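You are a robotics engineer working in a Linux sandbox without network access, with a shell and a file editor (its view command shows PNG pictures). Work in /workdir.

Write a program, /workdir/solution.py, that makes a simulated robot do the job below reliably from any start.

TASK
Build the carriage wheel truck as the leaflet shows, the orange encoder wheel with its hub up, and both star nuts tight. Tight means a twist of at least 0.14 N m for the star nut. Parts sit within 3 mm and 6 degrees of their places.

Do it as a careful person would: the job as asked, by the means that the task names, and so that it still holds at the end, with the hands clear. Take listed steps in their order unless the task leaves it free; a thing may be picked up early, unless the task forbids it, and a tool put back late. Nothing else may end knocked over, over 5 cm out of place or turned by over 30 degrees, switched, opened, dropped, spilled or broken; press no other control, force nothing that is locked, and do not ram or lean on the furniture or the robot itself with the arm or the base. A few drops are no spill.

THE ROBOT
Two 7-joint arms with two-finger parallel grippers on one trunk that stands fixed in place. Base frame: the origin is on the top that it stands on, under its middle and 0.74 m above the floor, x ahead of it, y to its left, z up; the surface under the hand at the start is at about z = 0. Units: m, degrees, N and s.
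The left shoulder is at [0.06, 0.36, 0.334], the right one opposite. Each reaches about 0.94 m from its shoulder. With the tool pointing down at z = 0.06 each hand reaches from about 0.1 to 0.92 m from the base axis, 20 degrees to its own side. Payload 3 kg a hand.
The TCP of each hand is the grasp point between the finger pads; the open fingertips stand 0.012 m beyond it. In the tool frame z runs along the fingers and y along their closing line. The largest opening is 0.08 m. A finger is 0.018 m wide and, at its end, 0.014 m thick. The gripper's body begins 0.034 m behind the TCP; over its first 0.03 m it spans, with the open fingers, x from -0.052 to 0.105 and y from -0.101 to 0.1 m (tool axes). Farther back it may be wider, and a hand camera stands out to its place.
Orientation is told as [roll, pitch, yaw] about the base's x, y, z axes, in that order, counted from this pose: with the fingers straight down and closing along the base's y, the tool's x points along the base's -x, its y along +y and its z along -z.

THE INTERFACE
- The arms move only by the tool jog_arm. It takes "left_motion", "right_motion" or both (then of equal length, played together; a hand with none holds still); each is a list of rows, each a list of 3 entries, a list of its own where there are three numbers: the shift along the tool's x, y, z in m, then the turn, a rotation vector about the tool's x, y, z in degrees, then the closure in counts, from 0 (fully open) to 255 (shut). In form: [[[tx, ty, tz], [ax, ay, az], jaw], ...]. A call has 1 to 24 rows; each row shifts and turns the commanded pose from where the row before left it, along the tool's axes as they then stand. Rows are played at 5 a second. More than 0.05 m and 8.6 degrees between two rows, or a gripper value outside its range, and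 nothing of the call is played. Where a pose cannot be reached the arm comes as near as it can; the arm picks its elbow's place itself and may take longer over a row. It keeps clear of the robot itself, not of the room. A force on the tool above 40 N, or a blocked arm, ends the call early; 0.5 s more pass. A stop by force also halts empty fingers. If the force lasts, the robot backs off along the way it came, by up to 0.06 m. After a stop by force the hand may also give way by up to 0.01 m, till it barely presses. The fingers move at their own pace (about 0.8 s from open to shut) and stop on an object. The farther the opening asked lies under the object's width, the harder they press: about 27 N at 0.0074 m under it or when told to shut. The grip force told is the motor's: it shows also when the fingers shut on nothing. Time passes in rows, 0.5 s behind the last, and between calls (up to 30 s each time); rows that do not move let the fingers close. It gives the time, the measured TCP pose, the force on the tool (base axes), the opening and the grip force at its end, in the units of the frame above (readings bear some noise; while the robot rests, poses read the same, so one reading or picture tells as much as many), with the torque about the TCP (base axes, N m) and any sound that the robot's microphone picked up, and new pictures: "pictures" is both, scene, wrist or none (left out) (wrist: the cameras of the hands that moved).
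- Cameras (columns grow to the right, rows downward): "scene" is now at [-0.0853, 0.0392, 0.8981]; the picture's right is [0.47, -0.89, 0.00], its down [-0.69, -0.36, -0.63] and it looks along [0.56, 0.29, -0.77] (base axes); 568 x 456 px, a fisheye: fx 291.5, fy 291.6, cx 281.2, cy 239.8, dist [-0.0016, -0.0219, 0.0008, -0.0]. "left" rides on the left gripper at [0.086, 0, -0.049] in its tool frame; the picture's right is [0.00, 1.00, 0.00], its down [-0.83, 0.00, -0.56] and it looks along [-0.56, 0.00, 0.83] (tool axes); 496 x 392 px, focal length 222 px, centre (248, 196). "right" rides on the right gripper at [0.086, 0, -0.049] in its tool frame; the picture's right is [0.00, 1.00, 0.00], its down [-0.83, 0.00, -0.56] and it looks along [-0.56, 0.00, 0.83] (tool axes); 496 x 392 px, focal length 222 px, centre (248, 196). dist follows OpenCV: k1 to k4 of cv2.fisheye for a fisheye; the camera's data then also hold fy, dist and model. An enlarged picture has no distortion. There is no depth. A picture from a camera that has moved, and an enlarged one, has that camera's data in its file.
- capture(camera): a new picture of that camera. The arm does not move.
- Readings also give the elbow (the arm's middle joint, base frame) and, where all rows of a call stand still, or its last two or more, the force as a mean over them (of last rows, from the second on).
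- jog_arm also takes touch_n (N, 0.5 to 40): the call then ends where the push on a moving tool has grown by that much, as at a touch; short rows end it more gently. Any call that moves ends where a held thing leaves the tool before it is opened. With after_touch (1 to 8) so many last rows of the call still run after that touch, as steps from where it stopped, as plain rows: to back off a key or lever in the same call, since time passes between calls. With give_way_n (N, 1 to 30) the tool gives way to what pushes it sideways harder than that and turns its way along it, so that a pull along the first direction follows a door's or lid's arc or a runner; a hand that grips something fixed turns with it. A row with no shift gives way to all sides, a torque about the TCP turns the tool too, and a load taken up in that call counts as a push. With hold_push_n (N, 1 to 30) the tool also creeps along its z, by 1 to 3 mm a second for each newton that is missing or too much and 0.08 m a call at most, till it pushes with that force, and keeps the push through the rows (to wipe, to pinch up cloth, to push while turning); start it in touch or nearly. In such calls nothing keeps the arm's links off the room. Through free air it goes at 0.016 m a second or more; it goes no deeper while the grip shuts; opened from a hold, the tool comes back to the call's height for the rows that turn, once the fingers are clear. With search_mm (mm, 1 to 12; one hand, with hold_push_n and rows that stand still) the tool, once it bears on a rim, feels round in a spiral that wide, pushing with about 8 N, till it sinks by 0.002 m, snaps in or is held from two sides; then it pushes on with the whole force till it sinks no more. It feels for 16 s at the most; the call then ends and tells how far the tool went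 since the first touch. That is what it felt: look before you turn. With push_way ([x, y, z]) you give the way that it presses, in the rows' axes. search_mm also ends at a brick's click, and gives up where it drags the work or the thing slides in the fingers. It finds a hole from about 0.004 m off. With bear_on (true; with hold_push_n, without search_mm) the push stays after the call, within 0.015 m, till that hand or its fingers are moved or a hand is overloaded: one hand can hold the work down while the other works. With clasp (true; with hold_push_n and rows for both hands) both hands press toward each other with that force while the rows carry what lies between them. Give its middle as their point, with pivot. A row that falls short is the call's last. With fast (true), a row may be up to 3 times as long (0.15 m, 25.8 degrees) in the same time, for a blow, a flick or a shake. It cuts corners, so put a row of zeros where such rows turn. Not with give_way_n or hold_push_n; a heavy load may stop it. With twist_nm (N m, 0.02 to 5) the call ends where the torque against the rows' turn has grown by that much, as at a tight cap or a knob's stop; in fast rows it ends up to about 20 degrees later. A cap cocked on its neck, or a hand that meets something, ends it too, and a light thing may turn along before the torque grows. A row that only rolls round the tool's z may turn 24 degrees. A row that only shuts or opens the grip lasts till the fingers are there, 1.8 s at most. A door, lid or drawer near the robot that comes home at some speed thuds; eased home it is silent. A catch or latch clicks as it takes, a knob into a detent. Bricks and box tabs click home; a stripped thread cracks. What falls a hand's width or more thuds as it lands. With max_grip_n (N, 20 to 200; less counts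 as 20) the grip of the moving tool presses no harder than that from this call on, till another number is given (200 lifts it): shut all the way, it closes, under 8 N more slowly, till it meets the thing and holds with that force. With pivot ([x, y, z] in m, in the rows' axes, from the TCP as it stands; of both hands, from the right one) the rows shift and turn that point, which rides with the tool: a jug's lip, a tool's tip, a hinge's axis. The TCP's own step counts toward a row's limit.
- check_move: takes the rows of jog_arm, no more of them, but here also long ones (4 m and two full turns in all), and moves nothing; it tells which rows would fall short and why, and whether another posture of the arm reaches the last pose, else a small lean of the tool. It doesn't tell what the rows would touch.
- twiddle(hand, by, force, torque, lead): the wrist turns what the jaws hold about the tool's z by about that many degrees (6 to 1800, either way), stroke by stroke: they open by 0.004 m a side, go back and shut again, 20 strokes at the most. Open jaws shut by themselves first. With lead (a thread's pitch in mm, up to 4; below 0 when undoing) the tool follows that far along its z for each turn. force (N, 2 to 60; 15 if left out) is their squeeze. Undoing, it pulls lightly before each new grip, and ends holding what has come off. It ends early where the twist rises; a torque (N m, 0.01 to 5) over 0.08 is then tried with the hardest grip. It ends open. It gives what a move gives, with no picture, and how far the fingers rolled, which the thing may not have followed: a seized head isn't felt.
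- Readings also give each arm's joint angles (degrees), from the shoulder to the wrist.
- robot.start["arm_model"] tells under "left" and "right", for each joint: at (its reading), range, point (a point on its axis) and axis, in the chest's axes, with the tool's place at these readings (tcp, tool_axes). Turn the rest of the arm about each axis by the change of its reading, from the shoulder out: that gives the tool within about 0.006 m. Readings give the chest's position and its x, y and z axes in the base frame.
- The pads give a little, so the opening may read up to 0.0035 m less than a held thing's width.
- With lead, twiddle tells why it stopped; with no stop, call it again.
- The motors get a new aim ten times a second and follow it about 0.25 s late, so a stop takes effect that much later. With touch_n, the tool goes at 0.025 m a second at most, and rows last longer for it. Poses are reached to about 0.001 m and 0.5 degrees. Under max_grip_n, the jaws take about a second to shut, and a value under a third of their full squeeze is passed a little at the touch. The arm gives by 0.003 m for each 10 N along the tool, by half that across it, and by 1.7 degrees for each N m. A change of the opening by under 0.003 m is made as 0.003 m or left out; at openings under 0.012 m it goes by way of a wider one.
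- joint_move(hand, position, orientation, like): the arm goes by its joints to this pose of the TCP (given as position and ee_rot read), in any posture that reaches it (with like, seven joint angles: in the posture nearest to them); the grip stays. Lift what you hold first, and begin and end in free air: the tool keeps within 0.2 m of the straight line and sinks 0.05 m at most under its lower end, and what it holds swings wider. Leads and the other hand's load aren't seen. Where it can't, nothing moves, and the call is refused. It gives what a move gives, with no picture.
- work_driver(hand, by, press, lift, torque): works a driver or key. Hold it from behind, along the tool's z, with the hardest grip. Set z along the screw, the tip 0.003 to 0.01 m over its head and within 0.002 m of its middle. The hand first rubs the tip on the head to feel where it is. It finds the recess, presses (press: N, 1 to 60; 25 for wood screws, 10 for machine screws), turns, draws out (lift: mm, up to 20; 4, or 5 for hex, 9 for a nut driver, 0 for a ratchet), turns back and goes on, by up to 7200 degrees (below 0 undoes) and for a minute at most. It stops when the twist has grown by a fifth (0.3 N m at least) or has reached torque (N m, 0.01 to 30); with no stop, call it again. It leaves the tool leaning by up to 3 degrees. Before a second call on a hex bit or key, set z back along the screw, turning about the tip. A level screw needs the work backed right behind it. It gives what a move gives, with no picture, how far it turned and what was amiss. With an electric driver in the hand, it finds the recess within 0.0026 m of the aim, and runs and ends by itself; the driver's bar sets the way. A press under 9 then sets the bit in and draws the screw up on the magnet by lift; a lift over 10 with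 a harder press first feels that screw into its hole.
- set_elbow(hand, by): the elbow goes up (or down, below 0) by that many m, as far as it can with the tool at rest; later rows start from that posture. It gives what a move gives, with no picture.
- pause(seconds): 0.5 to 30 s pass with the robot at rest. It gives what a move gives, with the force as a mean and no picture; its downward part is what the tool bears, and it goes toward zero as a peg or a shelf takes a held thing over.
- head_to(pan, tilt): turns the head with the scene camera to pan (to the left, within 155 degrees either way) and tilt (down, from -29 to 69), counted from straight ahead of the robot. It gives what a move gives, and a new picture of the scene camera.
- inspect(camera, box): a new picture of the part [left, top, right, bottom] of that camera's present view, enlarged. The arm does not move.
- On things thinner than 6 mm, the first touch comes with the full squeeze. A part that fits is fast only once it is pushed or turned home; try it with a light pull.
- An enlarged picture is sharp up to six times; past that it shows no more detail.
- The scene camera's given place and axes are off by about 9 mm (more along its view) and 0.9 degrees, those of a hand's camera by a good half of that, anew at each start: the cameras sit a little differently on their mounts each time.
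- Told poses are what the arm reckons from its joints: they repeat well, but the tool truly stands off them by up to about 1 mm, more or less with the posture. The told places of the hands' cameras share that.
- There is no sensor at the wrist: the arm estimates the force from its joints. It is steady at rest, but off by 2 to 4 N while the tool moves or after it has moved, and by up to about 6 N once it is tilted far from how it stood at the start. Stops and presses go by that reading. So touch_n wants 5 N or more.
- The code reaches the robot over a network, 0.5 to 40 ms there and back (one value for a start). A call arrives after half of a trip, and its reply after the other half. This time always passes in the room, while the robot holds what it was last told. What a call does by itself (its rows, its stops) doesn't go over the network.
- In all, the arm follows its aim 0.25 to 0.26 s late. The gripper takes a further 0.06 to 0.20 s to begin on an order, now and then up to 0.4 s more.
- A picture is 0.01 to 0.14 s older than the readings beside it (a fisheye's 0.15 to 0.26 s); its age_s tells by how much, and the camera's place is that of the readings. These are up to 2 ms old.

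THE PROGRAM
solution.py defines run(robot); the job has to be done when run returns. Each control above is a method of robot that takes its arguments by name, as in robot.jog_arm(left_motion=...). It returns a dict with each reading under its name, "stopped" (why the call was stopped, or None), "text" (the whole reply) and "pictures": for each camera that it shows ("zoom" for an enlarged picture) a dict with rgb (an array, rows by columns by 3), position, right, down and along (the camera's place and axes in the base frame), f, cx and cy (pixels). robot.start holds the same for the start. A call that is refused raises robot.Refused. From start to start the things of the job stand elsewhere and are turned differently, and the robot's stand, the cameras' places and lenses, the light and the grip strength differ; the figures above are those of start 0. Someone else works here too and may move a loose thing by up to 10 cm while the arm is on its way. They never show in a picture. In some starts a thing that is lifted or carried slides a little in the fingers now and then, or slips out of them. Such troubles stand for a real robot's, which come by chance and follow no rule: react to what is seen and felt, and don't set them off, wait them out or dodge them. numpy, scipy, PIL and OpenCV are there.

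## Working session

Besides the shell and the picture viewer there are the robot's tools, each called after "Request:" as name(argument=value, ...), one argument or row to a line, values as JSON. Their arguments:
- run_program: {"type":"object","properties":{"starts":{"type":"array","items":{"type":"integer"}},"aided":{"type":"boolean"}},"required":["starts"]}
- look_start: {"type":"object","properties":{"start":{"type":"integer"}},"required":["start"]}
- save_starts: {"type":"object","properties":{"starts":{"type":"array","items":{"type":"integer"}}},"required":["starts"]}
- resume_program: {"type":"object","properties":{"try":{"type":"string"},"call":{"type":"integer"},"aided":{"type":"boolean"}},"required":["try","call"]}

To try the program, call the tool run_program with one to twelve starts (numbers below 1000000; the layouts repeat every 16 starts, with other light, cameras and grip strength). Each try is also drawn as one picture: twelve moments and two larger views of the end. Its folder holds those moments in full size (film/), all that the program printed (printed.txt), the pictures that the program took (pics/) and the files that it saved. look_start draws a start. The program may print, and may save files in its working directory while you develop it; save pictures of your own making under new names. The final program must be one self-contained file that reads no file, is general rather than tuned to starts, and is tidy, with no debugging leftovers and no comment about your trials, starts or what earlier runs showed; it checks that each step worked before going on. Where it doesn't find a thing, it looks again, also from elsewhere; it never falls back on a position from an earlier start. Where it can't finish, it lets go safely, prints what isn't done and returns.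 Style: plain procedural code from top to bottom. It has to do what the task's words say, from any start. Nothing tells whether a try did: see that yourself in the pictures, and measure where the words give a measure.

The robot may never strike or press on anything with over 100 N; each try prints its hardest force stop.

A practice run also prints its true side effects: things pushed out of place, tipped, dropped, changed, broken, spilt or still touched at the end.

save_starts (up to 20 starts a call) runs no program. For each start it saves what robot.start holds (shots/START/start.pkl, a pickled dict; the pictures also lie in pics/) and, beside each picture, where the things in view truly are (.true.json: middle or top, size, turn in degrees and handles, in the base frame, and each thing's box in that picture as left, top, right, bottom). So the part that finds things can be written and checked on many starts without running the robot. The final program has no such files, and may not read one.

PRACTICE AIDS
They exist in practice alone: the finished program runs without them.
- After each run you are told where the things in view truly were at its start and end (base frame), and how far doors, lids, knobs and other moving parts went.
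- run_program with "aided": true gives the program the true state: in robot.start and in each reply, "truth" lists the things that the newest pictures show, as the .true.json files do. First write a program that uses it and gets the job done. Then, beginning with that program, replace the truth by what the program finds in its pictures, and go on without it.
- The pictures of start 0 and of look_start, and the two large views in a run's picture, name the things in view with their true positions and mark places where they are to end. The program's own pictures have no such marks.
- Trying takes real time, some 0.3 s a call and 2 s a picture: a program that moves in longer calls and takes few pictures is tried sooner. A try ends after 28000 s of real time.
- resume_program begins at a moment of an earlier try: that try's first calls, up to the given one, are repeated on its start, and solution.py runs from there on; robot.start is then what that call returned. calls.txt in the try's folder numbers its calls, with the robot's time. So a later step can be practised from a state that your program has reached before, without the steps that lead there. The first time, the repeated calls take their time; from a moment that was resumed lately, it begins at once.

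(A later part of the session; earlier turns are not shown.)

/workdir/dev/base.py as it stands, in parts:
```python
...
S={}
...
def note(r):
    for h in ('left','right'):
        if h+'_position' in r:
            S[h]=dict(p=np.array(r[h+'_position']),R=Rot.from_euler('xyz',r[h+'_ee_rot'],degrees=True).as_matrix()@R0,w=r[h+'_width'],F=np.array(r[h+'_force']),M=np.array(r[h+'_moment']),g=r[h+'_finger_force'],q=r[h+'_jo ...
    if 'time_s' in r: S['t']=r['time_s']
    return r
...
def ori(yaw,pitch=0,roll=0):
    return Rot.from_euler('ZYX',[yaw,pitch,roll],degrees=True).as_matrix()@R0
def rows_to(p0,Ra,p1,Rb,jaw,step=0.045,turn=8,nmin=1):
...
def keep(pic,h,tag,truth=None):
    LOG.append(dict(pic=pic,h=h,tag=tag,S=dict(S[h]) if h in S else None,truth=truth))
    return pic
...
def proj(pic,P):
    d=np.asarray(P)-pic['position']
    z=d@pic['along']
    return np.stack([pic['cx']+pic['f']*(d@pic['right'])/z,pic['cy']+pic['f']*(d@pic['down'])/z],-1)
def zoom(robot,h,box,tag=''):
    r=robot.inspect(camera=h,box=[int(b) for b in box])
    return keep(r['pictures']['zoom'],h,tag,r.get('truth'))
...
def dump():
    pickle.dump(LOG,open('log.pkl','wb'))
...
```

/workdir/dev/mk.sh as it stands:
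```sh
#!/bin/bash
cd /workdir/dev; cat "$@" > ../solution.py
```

View /workdir/pics/m.png

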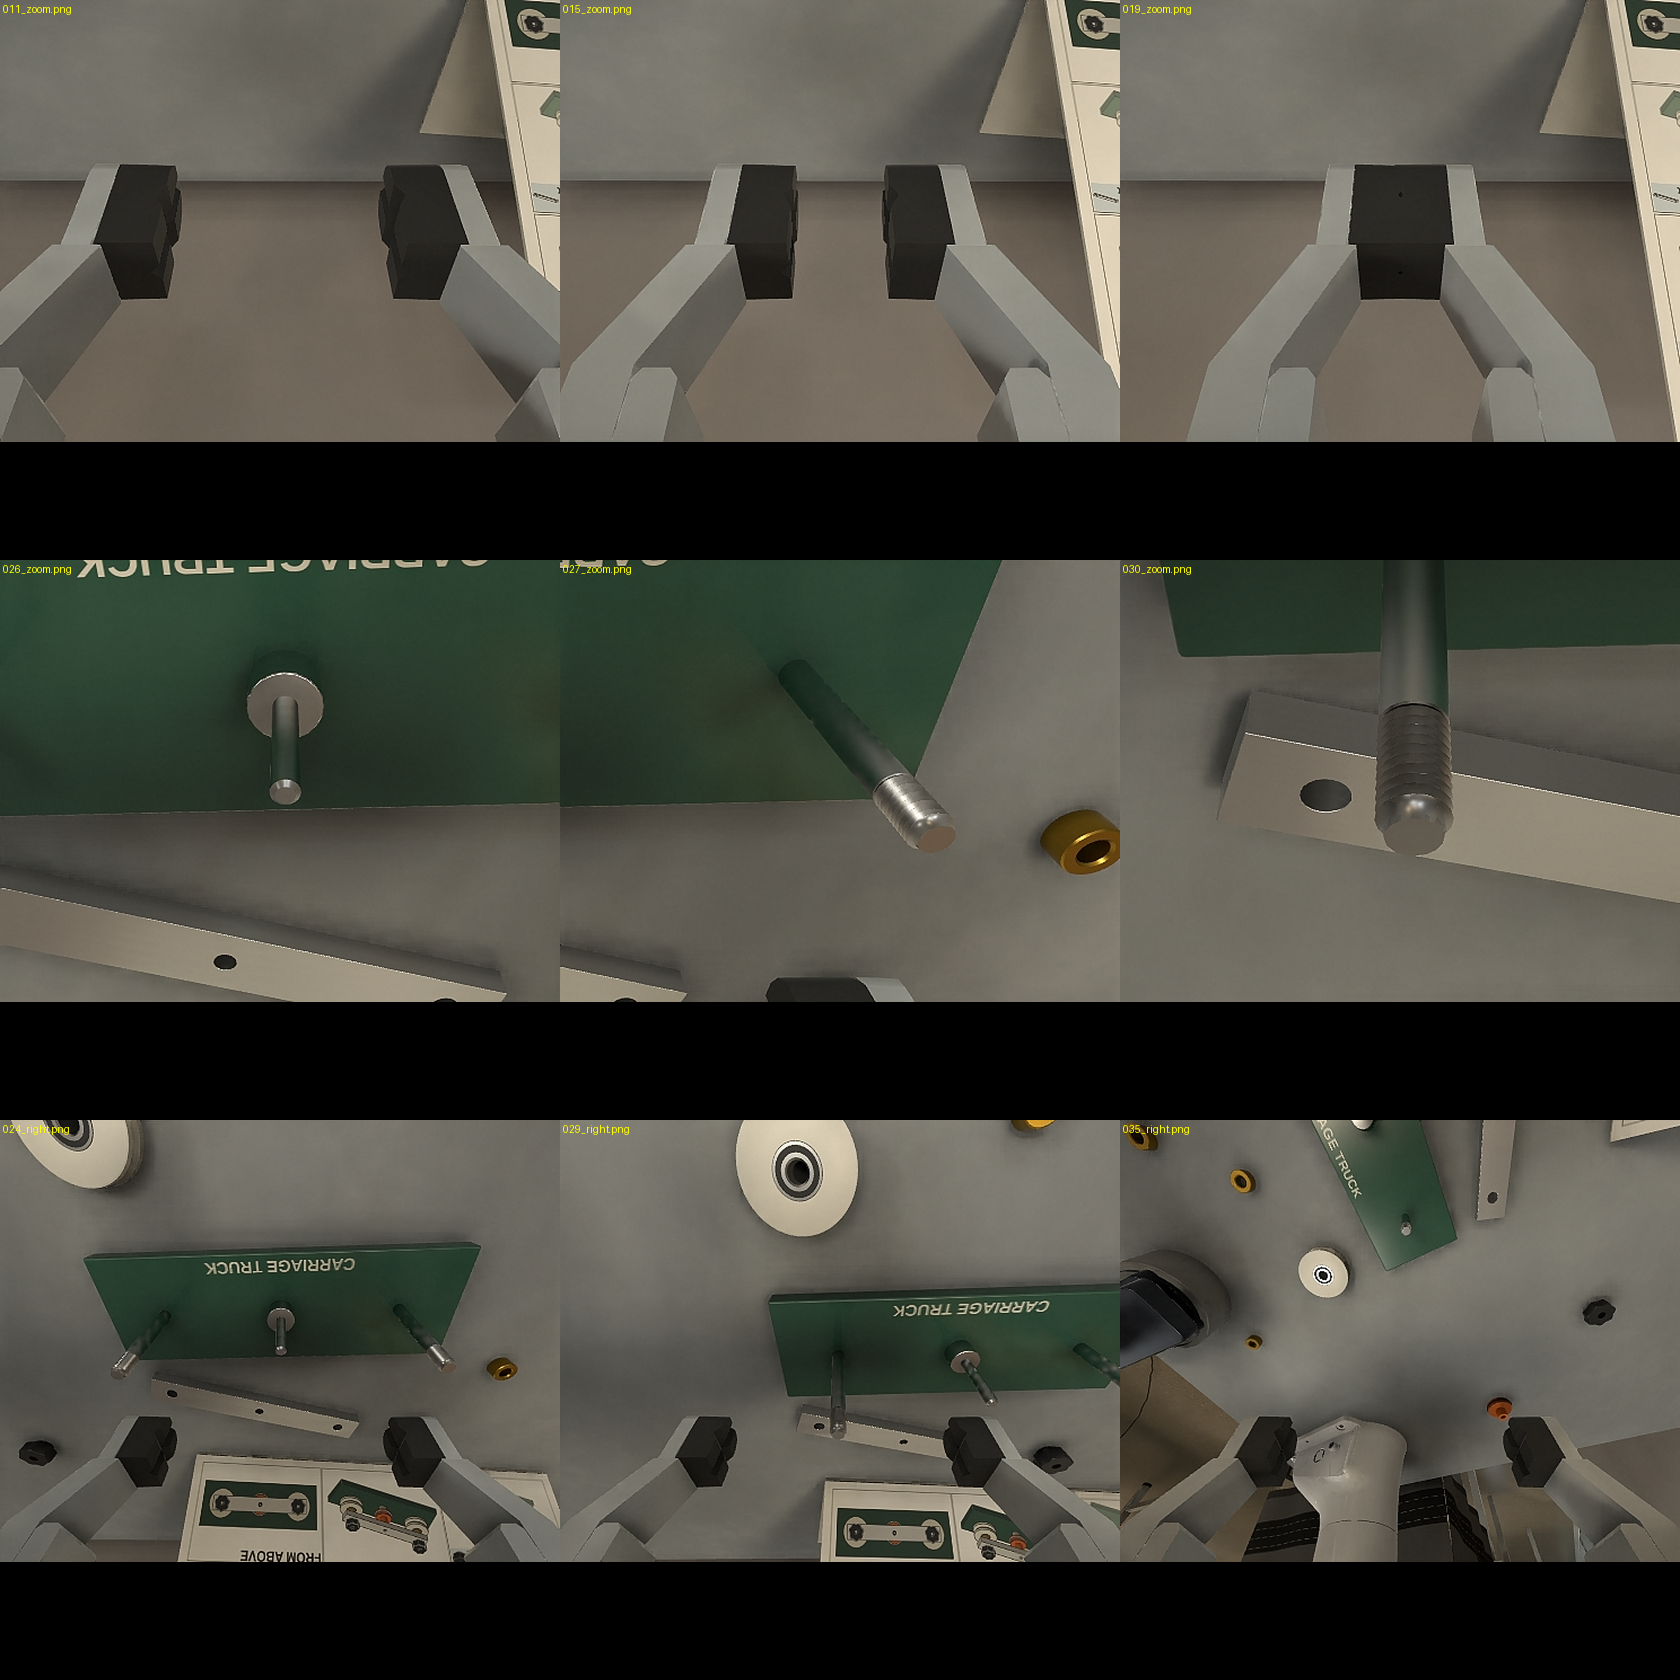

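```bash
cd /workdir/dev; cat >> base.py <<'EOF'
def fish(pic,P):
    d=np.asarray(P,float)-pic['position']
    x,y,z=d@pic['right'],d@pic['down'],d@pic['along']
    r=np.hypot(x,y);th=np.arctan2(r,z);k=pic['dist']
    td=th*(1+k[0]*th**2+k[1]*th**4+k[2]*th**6+k[3]*th**8)
    return np.stack([pic['cx']+pic['f']*td*x/r,pic['cy']+pic['fy']*td*y/r],-1)
def both(robot,pl,Rl,pr,Rr):
    n=max(len(rows_to(S['left']['p'],S['left']['R'],pl,Rl,0)),len(rows_to(S['right']['p'],S['right']['R'],pr,Rr,0)))
    r=note(robot.jog_arm(left_motion=rows_to(S['left']['p'],S['left']['R'],pl,Rl,0,nmin=n),right_motion=rows_to(S['right']['p'],S['right']['R'],pr,Rr,0,nmin=n)))
    if r['stopped']: print(r['stopped'])
    return r
EOF
cat > e2.py <<'EOF'
def run(robot):
    note(robot.start)
    up=lambda h: np.array([min(S[h]['p'][0],0.55),S[h]['p'][1],0.40])
    both(robot,up('left'),ori(0),up('right'),ori(0))
    both(robot,[0.33,0.70,0.42],ori(45),[0.33,-0.70,0.42],ori(-45))
    r=robot.head_to(pan=0,tilt=66)
    pic=keep(r['pictures']['scene'],'scene','all',r.get('truth'))
    for x0,x1 in ((-0.08,0.30),(0.24,0.66)):
        for y0,y1 in ((-0.6,-0.16),(-0.22,0.22),(0.16,0.6)):
            uv=fish(pic,[[x,y,0] for x in (x0,x1) for y in (y0,y1)])
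            zoom(robot,'scene',[*uv.min(0),*uv.max(0)],'tile')
    dump()
EOF
./mk.sh base.py e2.py
```

```text
(no output)
```

Request:
run_program(
  starts=[0,1,2,3,4,5,6,7],
  aided=true,
)

```text
start 0: the program ran to its end; ended at 7 s after 9 calls; force stops 0; side effects: none; picture: runs/006_start0/film.png
truly, at the start (base frame, m): truck plate middle [0.318, 0.087, 0.038], turned -88.0 degrees; grooved wheel middle [0.435, 0.226, 0.009], turned 141.0 degrees; brass spacer middle [0.501, -0.175, 0.005], turned -76.0 degrees; grooved wheel middle [0.3, -0.136, 0.009], turned -40.0 degrees; encoder wheel middle [0.282, -0.368, 0.013], turned 124.0 degrees; keeper bar middle [0.446, -0.015, 0.005], turned 113.0 degrees; star nut middle [0.193, 0.124, 0.008], turned 74.0 degrees; star nut middle [0.139, 0.008, 0.008], turned -166.0 degrees; leaflet middle [0.619, 0.202, 0.133], turned -89.0 degrees
truly, at the end (base frame, m): truck plate middle [0.318, 0.087, 0.038], turned -88.0 degrees; brass spacer middle [0.306, 0.465, 0.005], turned -144.0 degrees; grooved wheel middle [0.435, 0.226, 0.009], turned 141.0 degrees; grooved wheel middle [0.3, -0.136, 0.009], turned -40.0 degrees; encoder wheel middle [0.282, -0.368, 0.013], turned 124.0 degrees; keeper bar middle [0.446, -0.015, 0.005], turned 113.0 degrees; star nut middle [0.193, 0.124, 0.008], turned 74.0 degrees; star nut middle [0.139, 0.008, 0.008], turned -166.0 degrees

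start 1: the program ran to its end; ended at 7 s after 9 calls; force stops 0; side effects: none; picture: runs/006_start1/film.png
truly, at the start (base frame, m): truck plate middle [0.259, -0.104, 0.038], turned 47.0 degrees; brass spacer middle [0.405, -0.156, 0.005], turned -43.0 degrees; grooved wheel middle [0.168, 0.067, 0.009], turned -2.0 degrees; brass spacer middle [0.456, -0.137, 0.005], turned 37.0 degrees; brass spacer middle [0.415, -0.23, 0.005], turned 14.0 degrees; grooved wheel middle [0.352, -0.293, 0.009], turned 151.0 degrees; encoder wheel middle [0.301, -0.412, 0.013], turned -66.0 degrees; keeper bar middle [0.441, 0.01, 0.005], turned -101.0 degrees; star nut middle [0.352, 0.18, 0.008], turned 168.0 degrees; star nut middle [0.25, -0.334, 0.008], turned -177.0 degrees; leaflet middle [0.647, -0.066, 0.133], turned -89.0 degrees
truly, at the end (base frame, m): truck plate middle [0.259, -0.104, 0.038], turned 47.0 degrees; brass spacer middle [0.235, 0.254, 0.005], turned -148.0 degrees; grooved wheel middle [0.168, 0.067, 0.009], turned -2.0 degrees; brass spacer middle [0.456, -0.137, 0.005], turned 37.0 degrees; grooved wheel middle [0.352, -0.293, 0.009], turned 151.0 degrees; encoder wheel middle [0.301, -0.412, 0.013], turned -66.0 degrees; keeper bar middle [0.441, 0.01, 0.005], turned -101.0 degrees; star nut middle [0.352, 0.18, 0.008], turned 168.0 degrees; star nut middle [0.25, -0.334, 0.008], turned -177.0 degrees; eyelet bar middle [0.42, 0.85, 0.014], turned -96.0 degrees

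start 2: the program ran to its end; ended at 7 s after 9 calls; force stops 0; side effects: none; picture: runs/006_start2/film.png
truly, at the start (base frame, m): truck plate middle [0.281, 0.006, 0.038], turned -91.0 degrees; grooved wheel middle [0.188, 0.142, 0.009], turned 169.0 degrees; grooved wheel middle [0.115, 0.038, 0.009], turned 149.0 degrees; encoder wheel middle [0.491, -0.345, 0.013], turned -157.0 degrees; keeper bar middle [0.373, -0.078, 0.005], turned 97.0 degrees; star nut middle [0.148, 0.209, 0.008], turned -163.0 degrees; star nut middle [0.264, -0.334, 0.008], turned -170.0 degrees; leaflet middle [0.626, 0.059, 0.133], turned -87.0 degrees
truly, at the end (base frame, m): truck plate middle [0.281, 0.006, 0.038], turned -91.0 degrees; brass spacer middle [0.318, 0.191, 0.005], turned 43.0 degrees; grooved wheel middle [0.188, 0.142, 0.009], turned 169.0 degrees; grooved wheel middle [0.115, 0.038, 0.009], turned 149.0 degrees; encoder wheel middle [0.491, -0.345, 0.013], turned -157.0 degrees; keeper bar middle [0.373, -0.078, 0.005], turned 97.0 degrees; star nut middle [0.148, 0.209, 0.008], turned -163.0 degrees; star nut middle [0.264, -0.334, 0.008], turned -170.0 degrees

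start 3: the program ran to its end; ended at 6 s after 9 calls; force stops 0; side effects: none; picture: runs/006_start3/film.png
truly, at the start (base frame, m): truck plate middle [0.175, 0.137, 0.038], turned -50.0 degrees; brass spacer middle [0.433, 0.075, 0.005], turned -69.0 degrees; brass spacer middle [0.326, 0.312, 0.005], turned 80.0 degrees; grooved wheel middle [0.464, 0.422, 0.009], turned -115.0 degrees; brass spacer middle [0.423, 0.006, 0.005], turned -118.0 degrees; brass spacer middle [0.499, -0.016, 0.005], turned -173.0 degrees; grooved wheel middle [0.369, -0.143, 0.009], turned 156.0 degrees; encoder wheel middle [0.147, -0.185, 0.013], turned -91.0 degrees; keeper bar middle [0.438, 0.257, 0.005], turned -69.0 degrees; star nut middle [0.329, 0.126, 0.008], turned -162.0 degrees; star nut middle [0.23, -0.092, 0.008], turned 50.0 degrees; leaflet middle [0.646, 0.099, 0.133], turned -93.0 degrees
truly, at the end (base frame, m): truck plate middle [0.175, 0.137, 0.038], turned -50.0 degrees; brass spacer middle [0.433, 0.075, 0.005], turned -69.0 degrees; brass spacer middle [0.326, 0.312, 0.005], turned 80.0 degrees; grooved wheel middle [0.464, 0.422, 0.009], turned -115.0 degrees; brass spacer middle [0.423, 0.006, 0.005], turned -118.0 degrees; brass spacer middle [0.499, -0.016, 0.005], turned -173.0 degrees; grooved wheel middle [0.369, -0.143, 0.009], turned 156.0 degrees; encoder wheel middle [0.147, -0.185, 0.013], turned -91.0 degrees; keeper bar middle [0.438, 0.257, 0.005], turned -69.0 degrees; star nut middle [0.329, 0.126, 0.008], turned -162.0 degrees; star nut middle [0.23, -0.092, 0.008], turned 50.0 degrees

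start 4: the program ran to its end; ended at 6 s after 9 calls; force stops 0; side effects: none; picture: runs/006_start4/film.png
truly, at the start (base frame, m): truck plate middle [0.294, 0.107, 0.038], turned -92.0 degrees; grooved wheel middle [0.428, 0.263, 0.009], turned -57.0 degrees; brass spacer middle [0.384, 0.099, 0.005], turned -163.0 degrees; brass spacer middle [0.402, -0.03, 0.005], turned -6.0 degrees; grooved wheel middle [0.233, -0.112, 0.009], turned -14.0 degrees; encoder wheel middle [0.021, -0.228, 0.013], turned -81.0 degrees; keeper bar middle [0.342, -0.217, 0.005], turned -99.0 degrees; star nut middle [0.086, 0.138, 0.008], turned -134.0 degrees; star nut middle [0.139, -0.042, 0.008], turned -69.0 degrees; leaflet middle [0.555, -0.04, 0.133], turned -94.0 degrees
truly, at the end (base frame, m): truck plate middle [0.294, 0.107, 0.038], turned -92.0 degrees; brass spacer middle [0.246, 0.298, 0.005], turned 121.0 degrees; grooved wheel middle [0.428, 0.263, 0.009], turned -57.0 degrees; brass spacer middle [0.384, 0.099, 0.005], turned -163.0 degrees; brass spacer middle [0.402, -0.03, 0.005], turned -6.0 degrees; grooved wheel middle [0.233, -0.112, 0.009], turned -14.0 degrees; encoder wheel middle [0.021, -0.228, 0.013], turned -81.0 degrees; keeper bar middle [0.342, -0.217, 0.005], turned -99.0 degrees; star nut middle [0.086, 0.138, 0.008], turned -134.0 degrees; star nut middle [0.139, -0.042, 0.008], turned -69.0 degrees

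start 5: the program ran to its end; ended at 6 s after 9 calls; force stops 0; side effects: none; picture: runs/006_start5/film.png
truly, at the start (base frame, m): truck plate middle [0.239, -0.049, 0.038], turned 91.0 degrees; grooved wheel middle [0.497, 0.137, 0.009], turned -36.0 degrees; grooved wheel middle [0.281, -0.25, 0.009], turned 2.0 degrees; encoder wheel middle [0.409, -0.309, 0.013], turned -125.0 degrees; keeper bar middle [0.404, -0.019, 0.005], turned -89.0 degrees; star nut middle [0.3, 0.252, 0.008], turned -88.0 degrees; star nut middle [0.44, -0.191, 0.008], turned -120.0 degrees; leaflet middle [0.615, -0.153, 0.133], turned -79.0 degrees
truly, at the end (base frame, m): truck plate middle [0.239, -0.049, 0.038], turned 91.0 degrees; brass spacer middle [0.352, 0.167, 0.005], turned -62.0 degrees; grooved wheel middle [0.497, 0.137, 0.009], turned -36.0 degrees; grooved wheel middle [0.281, -0.25, 0.009], turned 2.0 degrees; encoder wheel middle [0.409, -0.309, 0.013], turned -125.0 degrees; keeper bar middle [0.404, -0.019, 0.005], turned -89.0 degrees; star nut middle [0.3, 0.252, 0.008], turned -88.0 degrees; star nut middle [0.44, -0.191, 0.008], turned -120.0 degrees; eyelet bar middle [0.42, 0.85, 0.014], turned -96.0 degrees

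start 6: the program ran to its end; ended at 7 s after 9 calls; force stops 0; side effects: none; picture: runs/006_start6/film.png
truly, at the start (base frame, m): truck plate middle [0.3, -0.072, 0.038], turned -90.0 degrees; brass spacer middle [0.449, -0.157, 0.005], turned -98.0 degrees; grooved wheel middle [0.288, 0.133, 0.009], turned -64.0 degrees; brass spacer middle [0.491, -0.171, 0.005], turned -114.0 degrees; grooved wheel middle [0.188, -0.126, 0.009], turned -113.0 degrees; encoder wheel middle [0.29, -0.32, 0.013], turned -85.0 degrees; keeper bar middle [0.463, 0.165, 0.005], turned 101.0 degrees; star nut middle [0.204, 0.198, 0.008], turned 128.0 degrees; star nut middle [0.324, -0.399, 0.008], turned 58.0 degrees; leaflet middle [0.649, -0.022, 0.133], turned -85.0 degrees
truly, at the end (base frame, m): truck plate middle [0.3, -0.072, 0.038], turned -90.0 degrees; brass spacer middle [0.281, 0.23, 0.005], turned -116.0 degrees; grooved wheel middle [0.288, 0.133, 0.009], turned -64.0 degrees; brass spacer middle [0.491, -0.171, 0.005], turned -114.0 degrees; grooved wheel middle [0.188, -0.126, 0.009], turned -113.0 degrees; encoder wheel middle [0.29, -0.32, 0.013], turned -85.0 degrees; keeper bar middle [0.463, 0.165, 0.005], turned 101.0 degrees; star nut middle [0.204, 0.198, 0.008], turned 128.0 degrees; star nut middle [0.324, -0.399, 0.008], turned 58.0 degrees; eyelet bar middle [0.42, 0.85, 0.014], turned -96.0 degrees

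start 7: the program ran to its end; ended at 7 s after 9 calls; force stops 0; side effects: none; picture: runs/006_start7/film.png
truly, at the start (base frame, m): truck plate middle [0.267, 0.057, 0.038], turned -88.0 degrees; grooved wheel middle [0.405, 0.44, 0.009], turned 46.0 degrees; grooved wheel middle [0.169, -0.041, 0.009], turned -80.0 degrees; encoder wheel middle [0.305, -0.339, 0.013], turned 39.0 degrees; keeper bar middle [0.374, 0.037, 0.005], turned 73.0 degrees; star nut middle [0.406, 0.19, 0.008], turned -80.0 degrees; star nut middle [0.445, -0.21, 0.008], turned 177.0 degrees; leaflet middle [0.568, 0.163, 0.133], turned -95.0 degrees
truly, at the end (base frame, m): truck plate middle [0.267, 0.057, 0.038], turned -88.0 degrees; brass spacer middle [0.325, 0.244, 0.005], turned -55.0 degrees; grooved wheel middle [0.405, 0.44, 0.009], turned 46.0 degrees; grooved wheel middle [0.169, -0.041, 0.009], turned -80.0 degrees; encoder wheel middle [0.305, -0.339, 0.013], turned 39.0 degrees; keeper bar middle [0.374, 0.037, 0.005], turned 73.0 degrees; star nut middle [0.406, 0.19, 0.008], turned -80.0 degrees; star nut middle [0.445, -0.21, 0.008], turned 177.0 degrees
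```

Request:
run_program(
  starts=[8,9,10,11,12,13,14,15],
  aided=true,
)

```text
start 8: the program ran to its end; ended at 6 s after 9 calls; force stops 0; side effects: none; picture: runs/007_start8/film.png
truly, at the start (base frame, m): truck plate middle [0.3, 0.101, 0.038], turned -90.0 degrees; grooved wheel middle [0.412, 0.187, 0.009], turned 69.0 degrees; grooved wheel middle [0.352, -0.199, 0.009], turned 165.0 degrees; encoder wheel middle [0.424, -0.01, 0.013], turned 16.0 degrees; keeper bar middle [0.088, 0.129, 0.005], turned -95.0 degrees; star nut middle [0.191, 0.119, 0.008], turned 143.0 degrees; star nut middle [0.229, -0.074, 0.008], turned -64.0 degrees; leaflet middle [0.624, 0.08, 0.133], turned -84.0 degrees
truly, at the end (base frame, m): truck plate middle [0.3, 0.101, 0.038], turned -90.0 degrees; brass spacer middle [0.233, 0.358, 0.005], turned 21.0 degrees; brass spacer middle [0.332, 0.319, 0.005], turned -84.0 degrees; grooved wheel middle [0.412, 0.187, 0.009], turned 69.0 degrees; grooved wheel middle [0.352, -0.199, 0.009], turned 165.0 degrees; encoder wheel middle [0.424, -0.01, 0.013], turned 16.0 degrees; keeper bar middle [0.088, 0.129, 0.005], turned -95.0 degrees; star nut middle [0.191, 0.119, 0.008], turned 143.0 degrees; star nut middle [0.229, -0.074, 0.008], turned -64.0 degrees

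start 9: the program ran to its end; ended at 6 s after 9 calls; force stops 0; side effects: none; picture: runs/007_start9/film.png
truly, at the start (base frame, m): truck plate middle [0.293, -0.056, 0.038], turned -87.0 degrees; grooved wheel middle [0.4, -0.189, 0.009], turned 63.0 degrees; grooved wheel middle [0.279, -0.496, 0.009], turned 156.0 degrees; encoder wheel middle [0.322, -0.231, 0.013], turned -11.0 degrees; keeper bar middle [0.423, -0.036, 0.005], turned -81.0 degrees; star nut middle [0.331, 0.298, 0.008], turned 11.0 degrees; star nut middle [0.297, -0.325, 0.008], turned 99.0 degrees; leaflet middle [0.614, -0.065, 0.133], turned -75.0 degrees
truly, at the end (base frame, m): truck plate middle [0.293, -0.056, 0.038], turned -87.0 degrees; brass spacer middle [0.382, 0.182, 0.005], turned 28.0 degrees; brass spacer middle [0.191, 0.25, 0.005], turned 83.0 degrees; grooved wheel middle [0.4, -0.189, 0.009], turned 63.0 degrees; encoder wheel middle [0.322, -0.231, 0.013], turned -11.0 degrees; keeper bar middle [0.423, -0.036, 0.005], turned -81.0 degrees; star nut middle [0.331, 0.298, 0.008], turned 11.0 degrees; star nut middle [0.297, -0.325, 0.008], turned 99.0 degrees; eyelet bar middle [0.42, 0.85, 0.014], turned -96.0 degrees

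start 10: the program ran to its end; ended at 6 s after 9 calls; force stops 0; side effects: none; picture: runs/007_start10/film.png
truly, at the start (base frame, m): truck plate middle [0.341, 0.097, 0.038], turned -7.0 degrees; grooved wheel middle [0.416, 0.275, 0.009], turned -35.0 degrees; grooved wheel middle [0.224, -0.278, 0.009], turned -158.0 degrees; encoder wheel middle [0.106, 0.077, 0.013], turned -75.0 degrees; keeper bar middle [0.423, -0.078, 0.005], turned 75.0 degrees; star nut middle [0.346, 0.347, 0.008], turned -166.0 degrees; star nut middle [0.532, -0.121, 0.008], turned -126.0 degrees; leaflet middle [0.66, 0.209, 0.133], turned -92.0 degrees
truly, at the end (base frame, m): truck plate middle [0.341, 0.097, 0.038], turned -7.0 degrees; brass spacer middle [0.182, 0.199, 0.005], turned -140.0 degrees; brass spacer middle [0.261, 0.325, 0.005], turned 23.0 degrees; grooved wheel middle [0.416, 0.275, 0.009], turned -35.0 degrees; grooved wheel middle [0.224, -0.278, 0.009], turned -158.0 degrees; encoder wheel middle [0.106, 0.077, 0.013], turned -75.0 degrees; keeper bar middle [0.423, -0.078, 0.005], turned 75.0 degrees; star nut middle [0.346, 0.347, 0.008], turned -166.0 degrees; star nut middle [0.532, -0.121, 0.008], turned -126.0 degrees

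start 11: the program ran to its end; ended at 6 s after 9 calls; force stops 0; side effects: none; picture: runs/007_start11/film.png
truly, at the start (base frame, m): truck plate middle [0.258, 0.038, 0.038], turned -94.0 degrees; brass spacer middle [0.366, -0.039, 0.005], turned 44.0 degrees; grooved wheel middle [0.113, 0.213, 0.009], turned 134.0 degrees; brass spacer middle [0.493, 0.041, 0.005], turned -111.0 degrees; brass spacer middle [0.553, -0.241, 0.005], turned 118.0 degrees; grooved wheel middle [0.35, -0.243, 0.009], turned 60.0 degrees; encoder wheel middle [0.156, -0.09, 0.013], turned 41.0 degrees; keeper bar middle [0.434, 0.096, 0.005], turned 100.0 degrees; star nut middle [0.211, 0.208, 0.008], turned 91.0 degrees; star nut middle [0.439, -0.055, 0.008], turned 11.0 degrees; leaflet middle [0.648, 0.014, 0.133], turned -94.0 degrees
truly, at the end (base frame, m): truck plate middle [0.258, 0.038, 0.038], turned -94.0 degrees; grooved wheel middle [0.113, 0.213, 0.009], turned 134.0 degrees; brass spacer middle [0.493, 0.041, 0.005], turned -111.0 degrees; grooved wheel middle [0.35, -0.243, 0.009], turned 60.0 degrees; encoder wheel middle [0.156, -0.09, 0.013], turned 41.0 degrees; keeper bar middle [0.434, 0.096, 0.005], turned 100.0 degrees; star nut middle [0.211, 0.208, 0.008], turned 91.0 degrees; star nut middle [0.439, -0.055, 0.008], turned 11.0 degrees

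start 12: the program ran to its end; ended at 6 s after 9 calls; force stops 0; side effects: none; picture: runs/007_start12/film.png
truly, at the start (base frame, m): truck plate middle [0.339, 0.179, 0.038], turned -90.0 degrees; grooved wheel middle [0.321, -0.02, 0.009], turned -20.0 degrees; grooved wheel middle [0.373, -0.174, 0.009], turned 130.0 degrees; encoder wheel middle [0.265, -0.296, 0.013], turned 74.0 degrees; keeper bar middle [0.464, 0.173, 0.005], turned -94.0 degrees; star nut middle [0.382, 0.381, 0.008], turned -13.0 degrees; star nut middle [0.194, -0.137, 0.008], turned 176.0 degrees; leaflet middle [0.645, 0.145, 0.133], turned -92.0 degrees
truly, at the end (base frame, m): truck plate middle [0.339, 0.179, 0.038], turned -90.0 degrees; brass spacer middle [0.234, 0.373, 0.005], turned -39.0 degrees; brass spacer middle [0.182, 0.166, 0.005], turned -61.0 degrees; grooved wheel middle [0.321, -0.02, 0.009], turned -20.0 degrees; grooved wheel middle [0.373, -0.174, 0.009], turned 130.0 degrees; encoder wheel middle [0.265, -0.296, 0.013], turned 74.0 degrees; keeper bar middle [0.464, 0.173, 0.005], turned -94.0 degrees; star nut middle [0.382, 0.381, 0.008], turned -13.0 degrees; star nut middle [0.194, -0.137, 0.008], turned 176.0 degrees

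start 13: the program ran to its end; ended at 6 s after 9 calls; force stops 0; side effects: none; picture: runs/007_start13/film.png
truly, at the start (base frame, m): truck plate middle [0.27, -0.023, 0.038], turned -88.0 degrees; brass spacer middle [0.441, 0.19, 0.005], turned -42.0 degrees; grooved wheel middle [0.387, 0.122, 0.009], turned -180.0 degrees; brass spacer middle [0.428, -0.195, 0.005], turned -180.0 degrees; grooved wheel middle [0.154, 0.019, 0.009], turned -131.0 degrees; encoder wheel middle [0.398, -0.259, 0.013], turned -172.0 degrees; keeper bar middle [0.412, -0.064, 0.005], turned -77.0 degrees; star nut middle [0.307, 0.352, 0.008], turned 7.0 degrees; star nut middle [0.357, -0.42, 0.008], turned 146.0 degrees; leaflet middle [0.64, -0.038, 0.133], turned -90.0 degrees
truly, at the end (base frame, m): truck plate middle [0.27, -0.023, 0.038], turned -88.0 degrees; brass spacer middle [0.441, 0.19, 0.005], turned -42.0 degrees; brass spacer middle [0.221, 0.237, 0.005], turned -79.0 degrees; grooved wheel middle [0.387, 0.122, 0.009], turned -180.0 degrees; brass spacer middle [0.428, -0.195, 0.005], turned -180.0 degrees; grooved wheel middle [0.154, 0.019, 0.009], turned -131.0 degrees; encoder wheel middle [0.398, -0.259, 0.013], turned -172.0 degrees; keeper bar middle [0.412, -0.064, 0.005], turned -77.0 degrees; star nut middle [0.307, 0.352, 0.008], turned 7.0 degrees; star nut middle [0.357, -0.42, 0.008], turned 146.0 degrees

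start 14: the program ran to its end; ended at 6 s after 9 calls; force stops 0; side effects: none; picture: runs/007_start14/film.png
truly, at the start (base frame, m): truck plate middle [0.201, 0.013, 0.038], turned 18.0 degrees; grooved wheel middle [0.362, 0.205, 0.009], turned -163.0 degrees; brass spacer middle [0.438, 0.007, 0.005], turned -97.0 degrees; grooved wheel middle [0.124, -0.146, 0.009], turned 127.0 degrees; encoder wheel middle [0.22, -0.125, 0.013], turned 105.0 degrees; keeper bar middle [0.315, -0.219, 0.005], turned -114.0 degrees; star nut middle [0.3, 0.382, 0.008], turned 114.0 degrees; star nut middle [0.462, -0.194, 0.008], turned 175.0 degrees; leaflet middle [0.639, 0.105, 0.133], turned -96.0 degrees
truly, at the end (base frame, m): truck plate middle [0.201, 0.013, 0.038], turned 18.0 degrees; brass spacer middle [0.292, 0.228, 0.005], turned -128.0 degrees; grooved wheel middle [0.362, 0.205, 0.009], turned -163.0 degrees; brass spacer middle [0.438, 0.007, 0.005], turned -97.0 degrees; grooved wheel middle [0.124, -0.146, 0.009], turned 127.0 degrees; encoder wheel middle [0.22, -0.125, 0.013], turned 105.0 degrees; keeper bar middle [0.315, -0.219, 0.005], turned -114.0 degrees; star nut middle [0.3, 0.382, 0.008], turned 114.0 degrees; star nut middle [0.462, -0.194, 0.008], turned 175.0 degrees

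start 15: the program ran to its end; ended at 5 s after 9 calls; force stops 0; side effects: none; picture: runs/007_start15/film.png
truly, at the start (base frame, m): truck plate middle [0.295, 0.163, 0.038], turned -86.0 degrees; brass spacer middle [0.389, 0.278, 0.005], turned 10.0 degrees; grooved wheel middle [0.128, 0.076, 0.009], turned 109.0 degrees; brass spacer middle [0.429, -0.047, 0.005], turned -101.0 degrees; grooved wheel middle [0.421, -0.241, 0.009], turned -76.0 degrees; encoder wheel middle [0.283, -0.084, 0.013], turned 116.0 degrees; keeper bar middle [0.403, 0.089, 0.005], turned -104.0 degrees; star nut middle [0.395, 0.345, 0.008], turned -48.0 degrees; star nut middle [0.124, -0.094, 0.008], turned 54.0 degrees; leaflet middle [0.609, 0.081, 0.133], turned -94.0 degrees
truly, at the end (base frame, m): truck plate middle [0.295, 0.163, 0.038], turned -86.0 degrees; brass spacer middle [0.389, 0.278, 0.005], turned 10.0 degrees; grooved wheel middle [0.128, 0.076, 0.009], turned 109.0 degrees; brass spacer middle [0.429, -0.047, 0.005], turned -101.0 degrees; grooved wheel middle [0.421, -0.241, 0.009], turned -76.0 degrees; encoder wheel middle [0.283, -0.084, 0.013], turned 116.0 degrees; keeper bar middle [0.403, 0.089, 0.005], turned -104.0 degrees; star nut middle [0.395, 0.345, 0.008], turned -48.0 degrees; star nut middle [0.124, -0.094, 0.008], turned 54.0 degrees
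```

```bash
cd /workdir; cat > dev/ortho0.py <<'EOF'
import pickle,glob,numpy as np,cv2,json
exec(open('/workdir/dev/base.py').read())
def ortho(pics,x0=-0.1,x1=0.7,y0=-0.62,y1=0.62,res=0.001,z=0.008):
    xs=np.arange(x1,x0,-res);ys=np.arange(y1,y0,-res)
    X,Y=np.meshgrid(xs,ys,indexing='ij');P=np.stack([X,Y,X*0+z],-1)
    out=np.zeros(X.shape+(3,),np.uint8)
    for p in pics:
        uv=proj(p,P).astype(np.float32)-0.5
        H,W=p['rgb'].shape[:2]
        m=(uv[...,0]>=0)&(uv[...,0]<=W-1)&(uv[...,1]>=0)&(uv[...,1]<=H-1)
        out[m]=cv2.remap(p['rgb'],uv[...,0],uv[...,1],cv2.INTER_LINEAR)[m]
    return out
ALL={};ims=[]
for s in range(16):
    d=glob.glob(f'/workdir/runs/00[67]_start{s}')[0]
    L=pickle.load(open(d+'/log.pkl','rb'))
    T={}
    for l in L:
        for t in l['truth']: T[(t['name'],tuple(t['centre']))]=t
    for c in ('scene','left','right'):
        for t in json.load(open(f'/workdir/shots/{s}/pics/000_{c}.true.json'))['things']: T[(t['name'],tuple(t['centre']))]=t
    ALL[s]=list(T.values())
    print(s,[t['centre'][:2] for t in T.values() if 'spacer' in t['name']], L[1]['pic']['f'])
    ims.append(cv2.resize(ortho([l['pic'] for l in L[1:]]),(620,400),interpolation=cv2.INTER_AREA))
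json.dump(ALL,open('/workdir/dev/layouts.json','w'))
for k in range(2):
    cv2.imwrite(f'/workdir/pics/o{k}.png',np.vstack([np.hstack(ims[k*8+i*2:k*8+i*2+2]) for i in range(4)])[...,::-1])
EOF
python3 dev/ortho0.py
```

```text
0 [[0.501, -0.175], [0.145, 0.07], [0.306, 0.465], [0.42, -0.176]] 965.4
1 [[0.405, -0.156], [0.456, -0.137], [0.415, -0.23], [0.235, 0.254]] 965.4
2 [[0.175, -0.205], [0.318, 0.191], [0.181, 0.019], [0.46, 0.106]] 965.4
3 [[0.433, 0.075], [0.326, 0.312], [0.423, 0.006], [0.499, -0.016]] 968.4
4 [[0.384, 0.099], [0.402, -0.03], [0.139, 0.126], [0.246, 0.298]] 965.4
5 [[0.315, -0.141], [0.381, -0.211], [0.352, 0.167], [0.348, -0.082]] 968.4
6 [[0.449, -0.157], [0.491, -0.171], [0.281, 0.23], [0.399, -0.106]] 959.5
7 [[0.325, 0.244], [0.144, 0.061], [0.029, -0.086], [0.087, 0.119]] 966.9
8 [[0.368, -0.063], [0.188, -0.018], [0.233, 0.358], [0.332, 0.319]] 965.4
9 [[0.191, 0.25], [0.205, -0.023], [0.358, -0.303], [0.382, 0.182]] 965.4
10 [[0.182, 0.199], [0.245, 0.003], [0.184, 0.031], [0.261, 0.325]] 966.9
11 [[0.366, -0.039], [0.493, 0.041], [0.553, -0.241], [0.138, 0.001]] 965.4
12 [[0.182, 0.166], [0.162, -0.057], [0.301, -0.135], [0.234, 0.373]] 965.4
13 [[0.441, 0.19], [0.428, -0.195], [0.335, -0.259], [0.221, 0.237]] 965.4
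14 [[0.438, 0.007], [0.363, 0.075], [0.292, 0.228], [0.408, 0.065]] 965.4
15 [[0.389, 0.278], [0.429, -0.047], [0.187, -0.034], [0.28, -0.135]] 965.4
```

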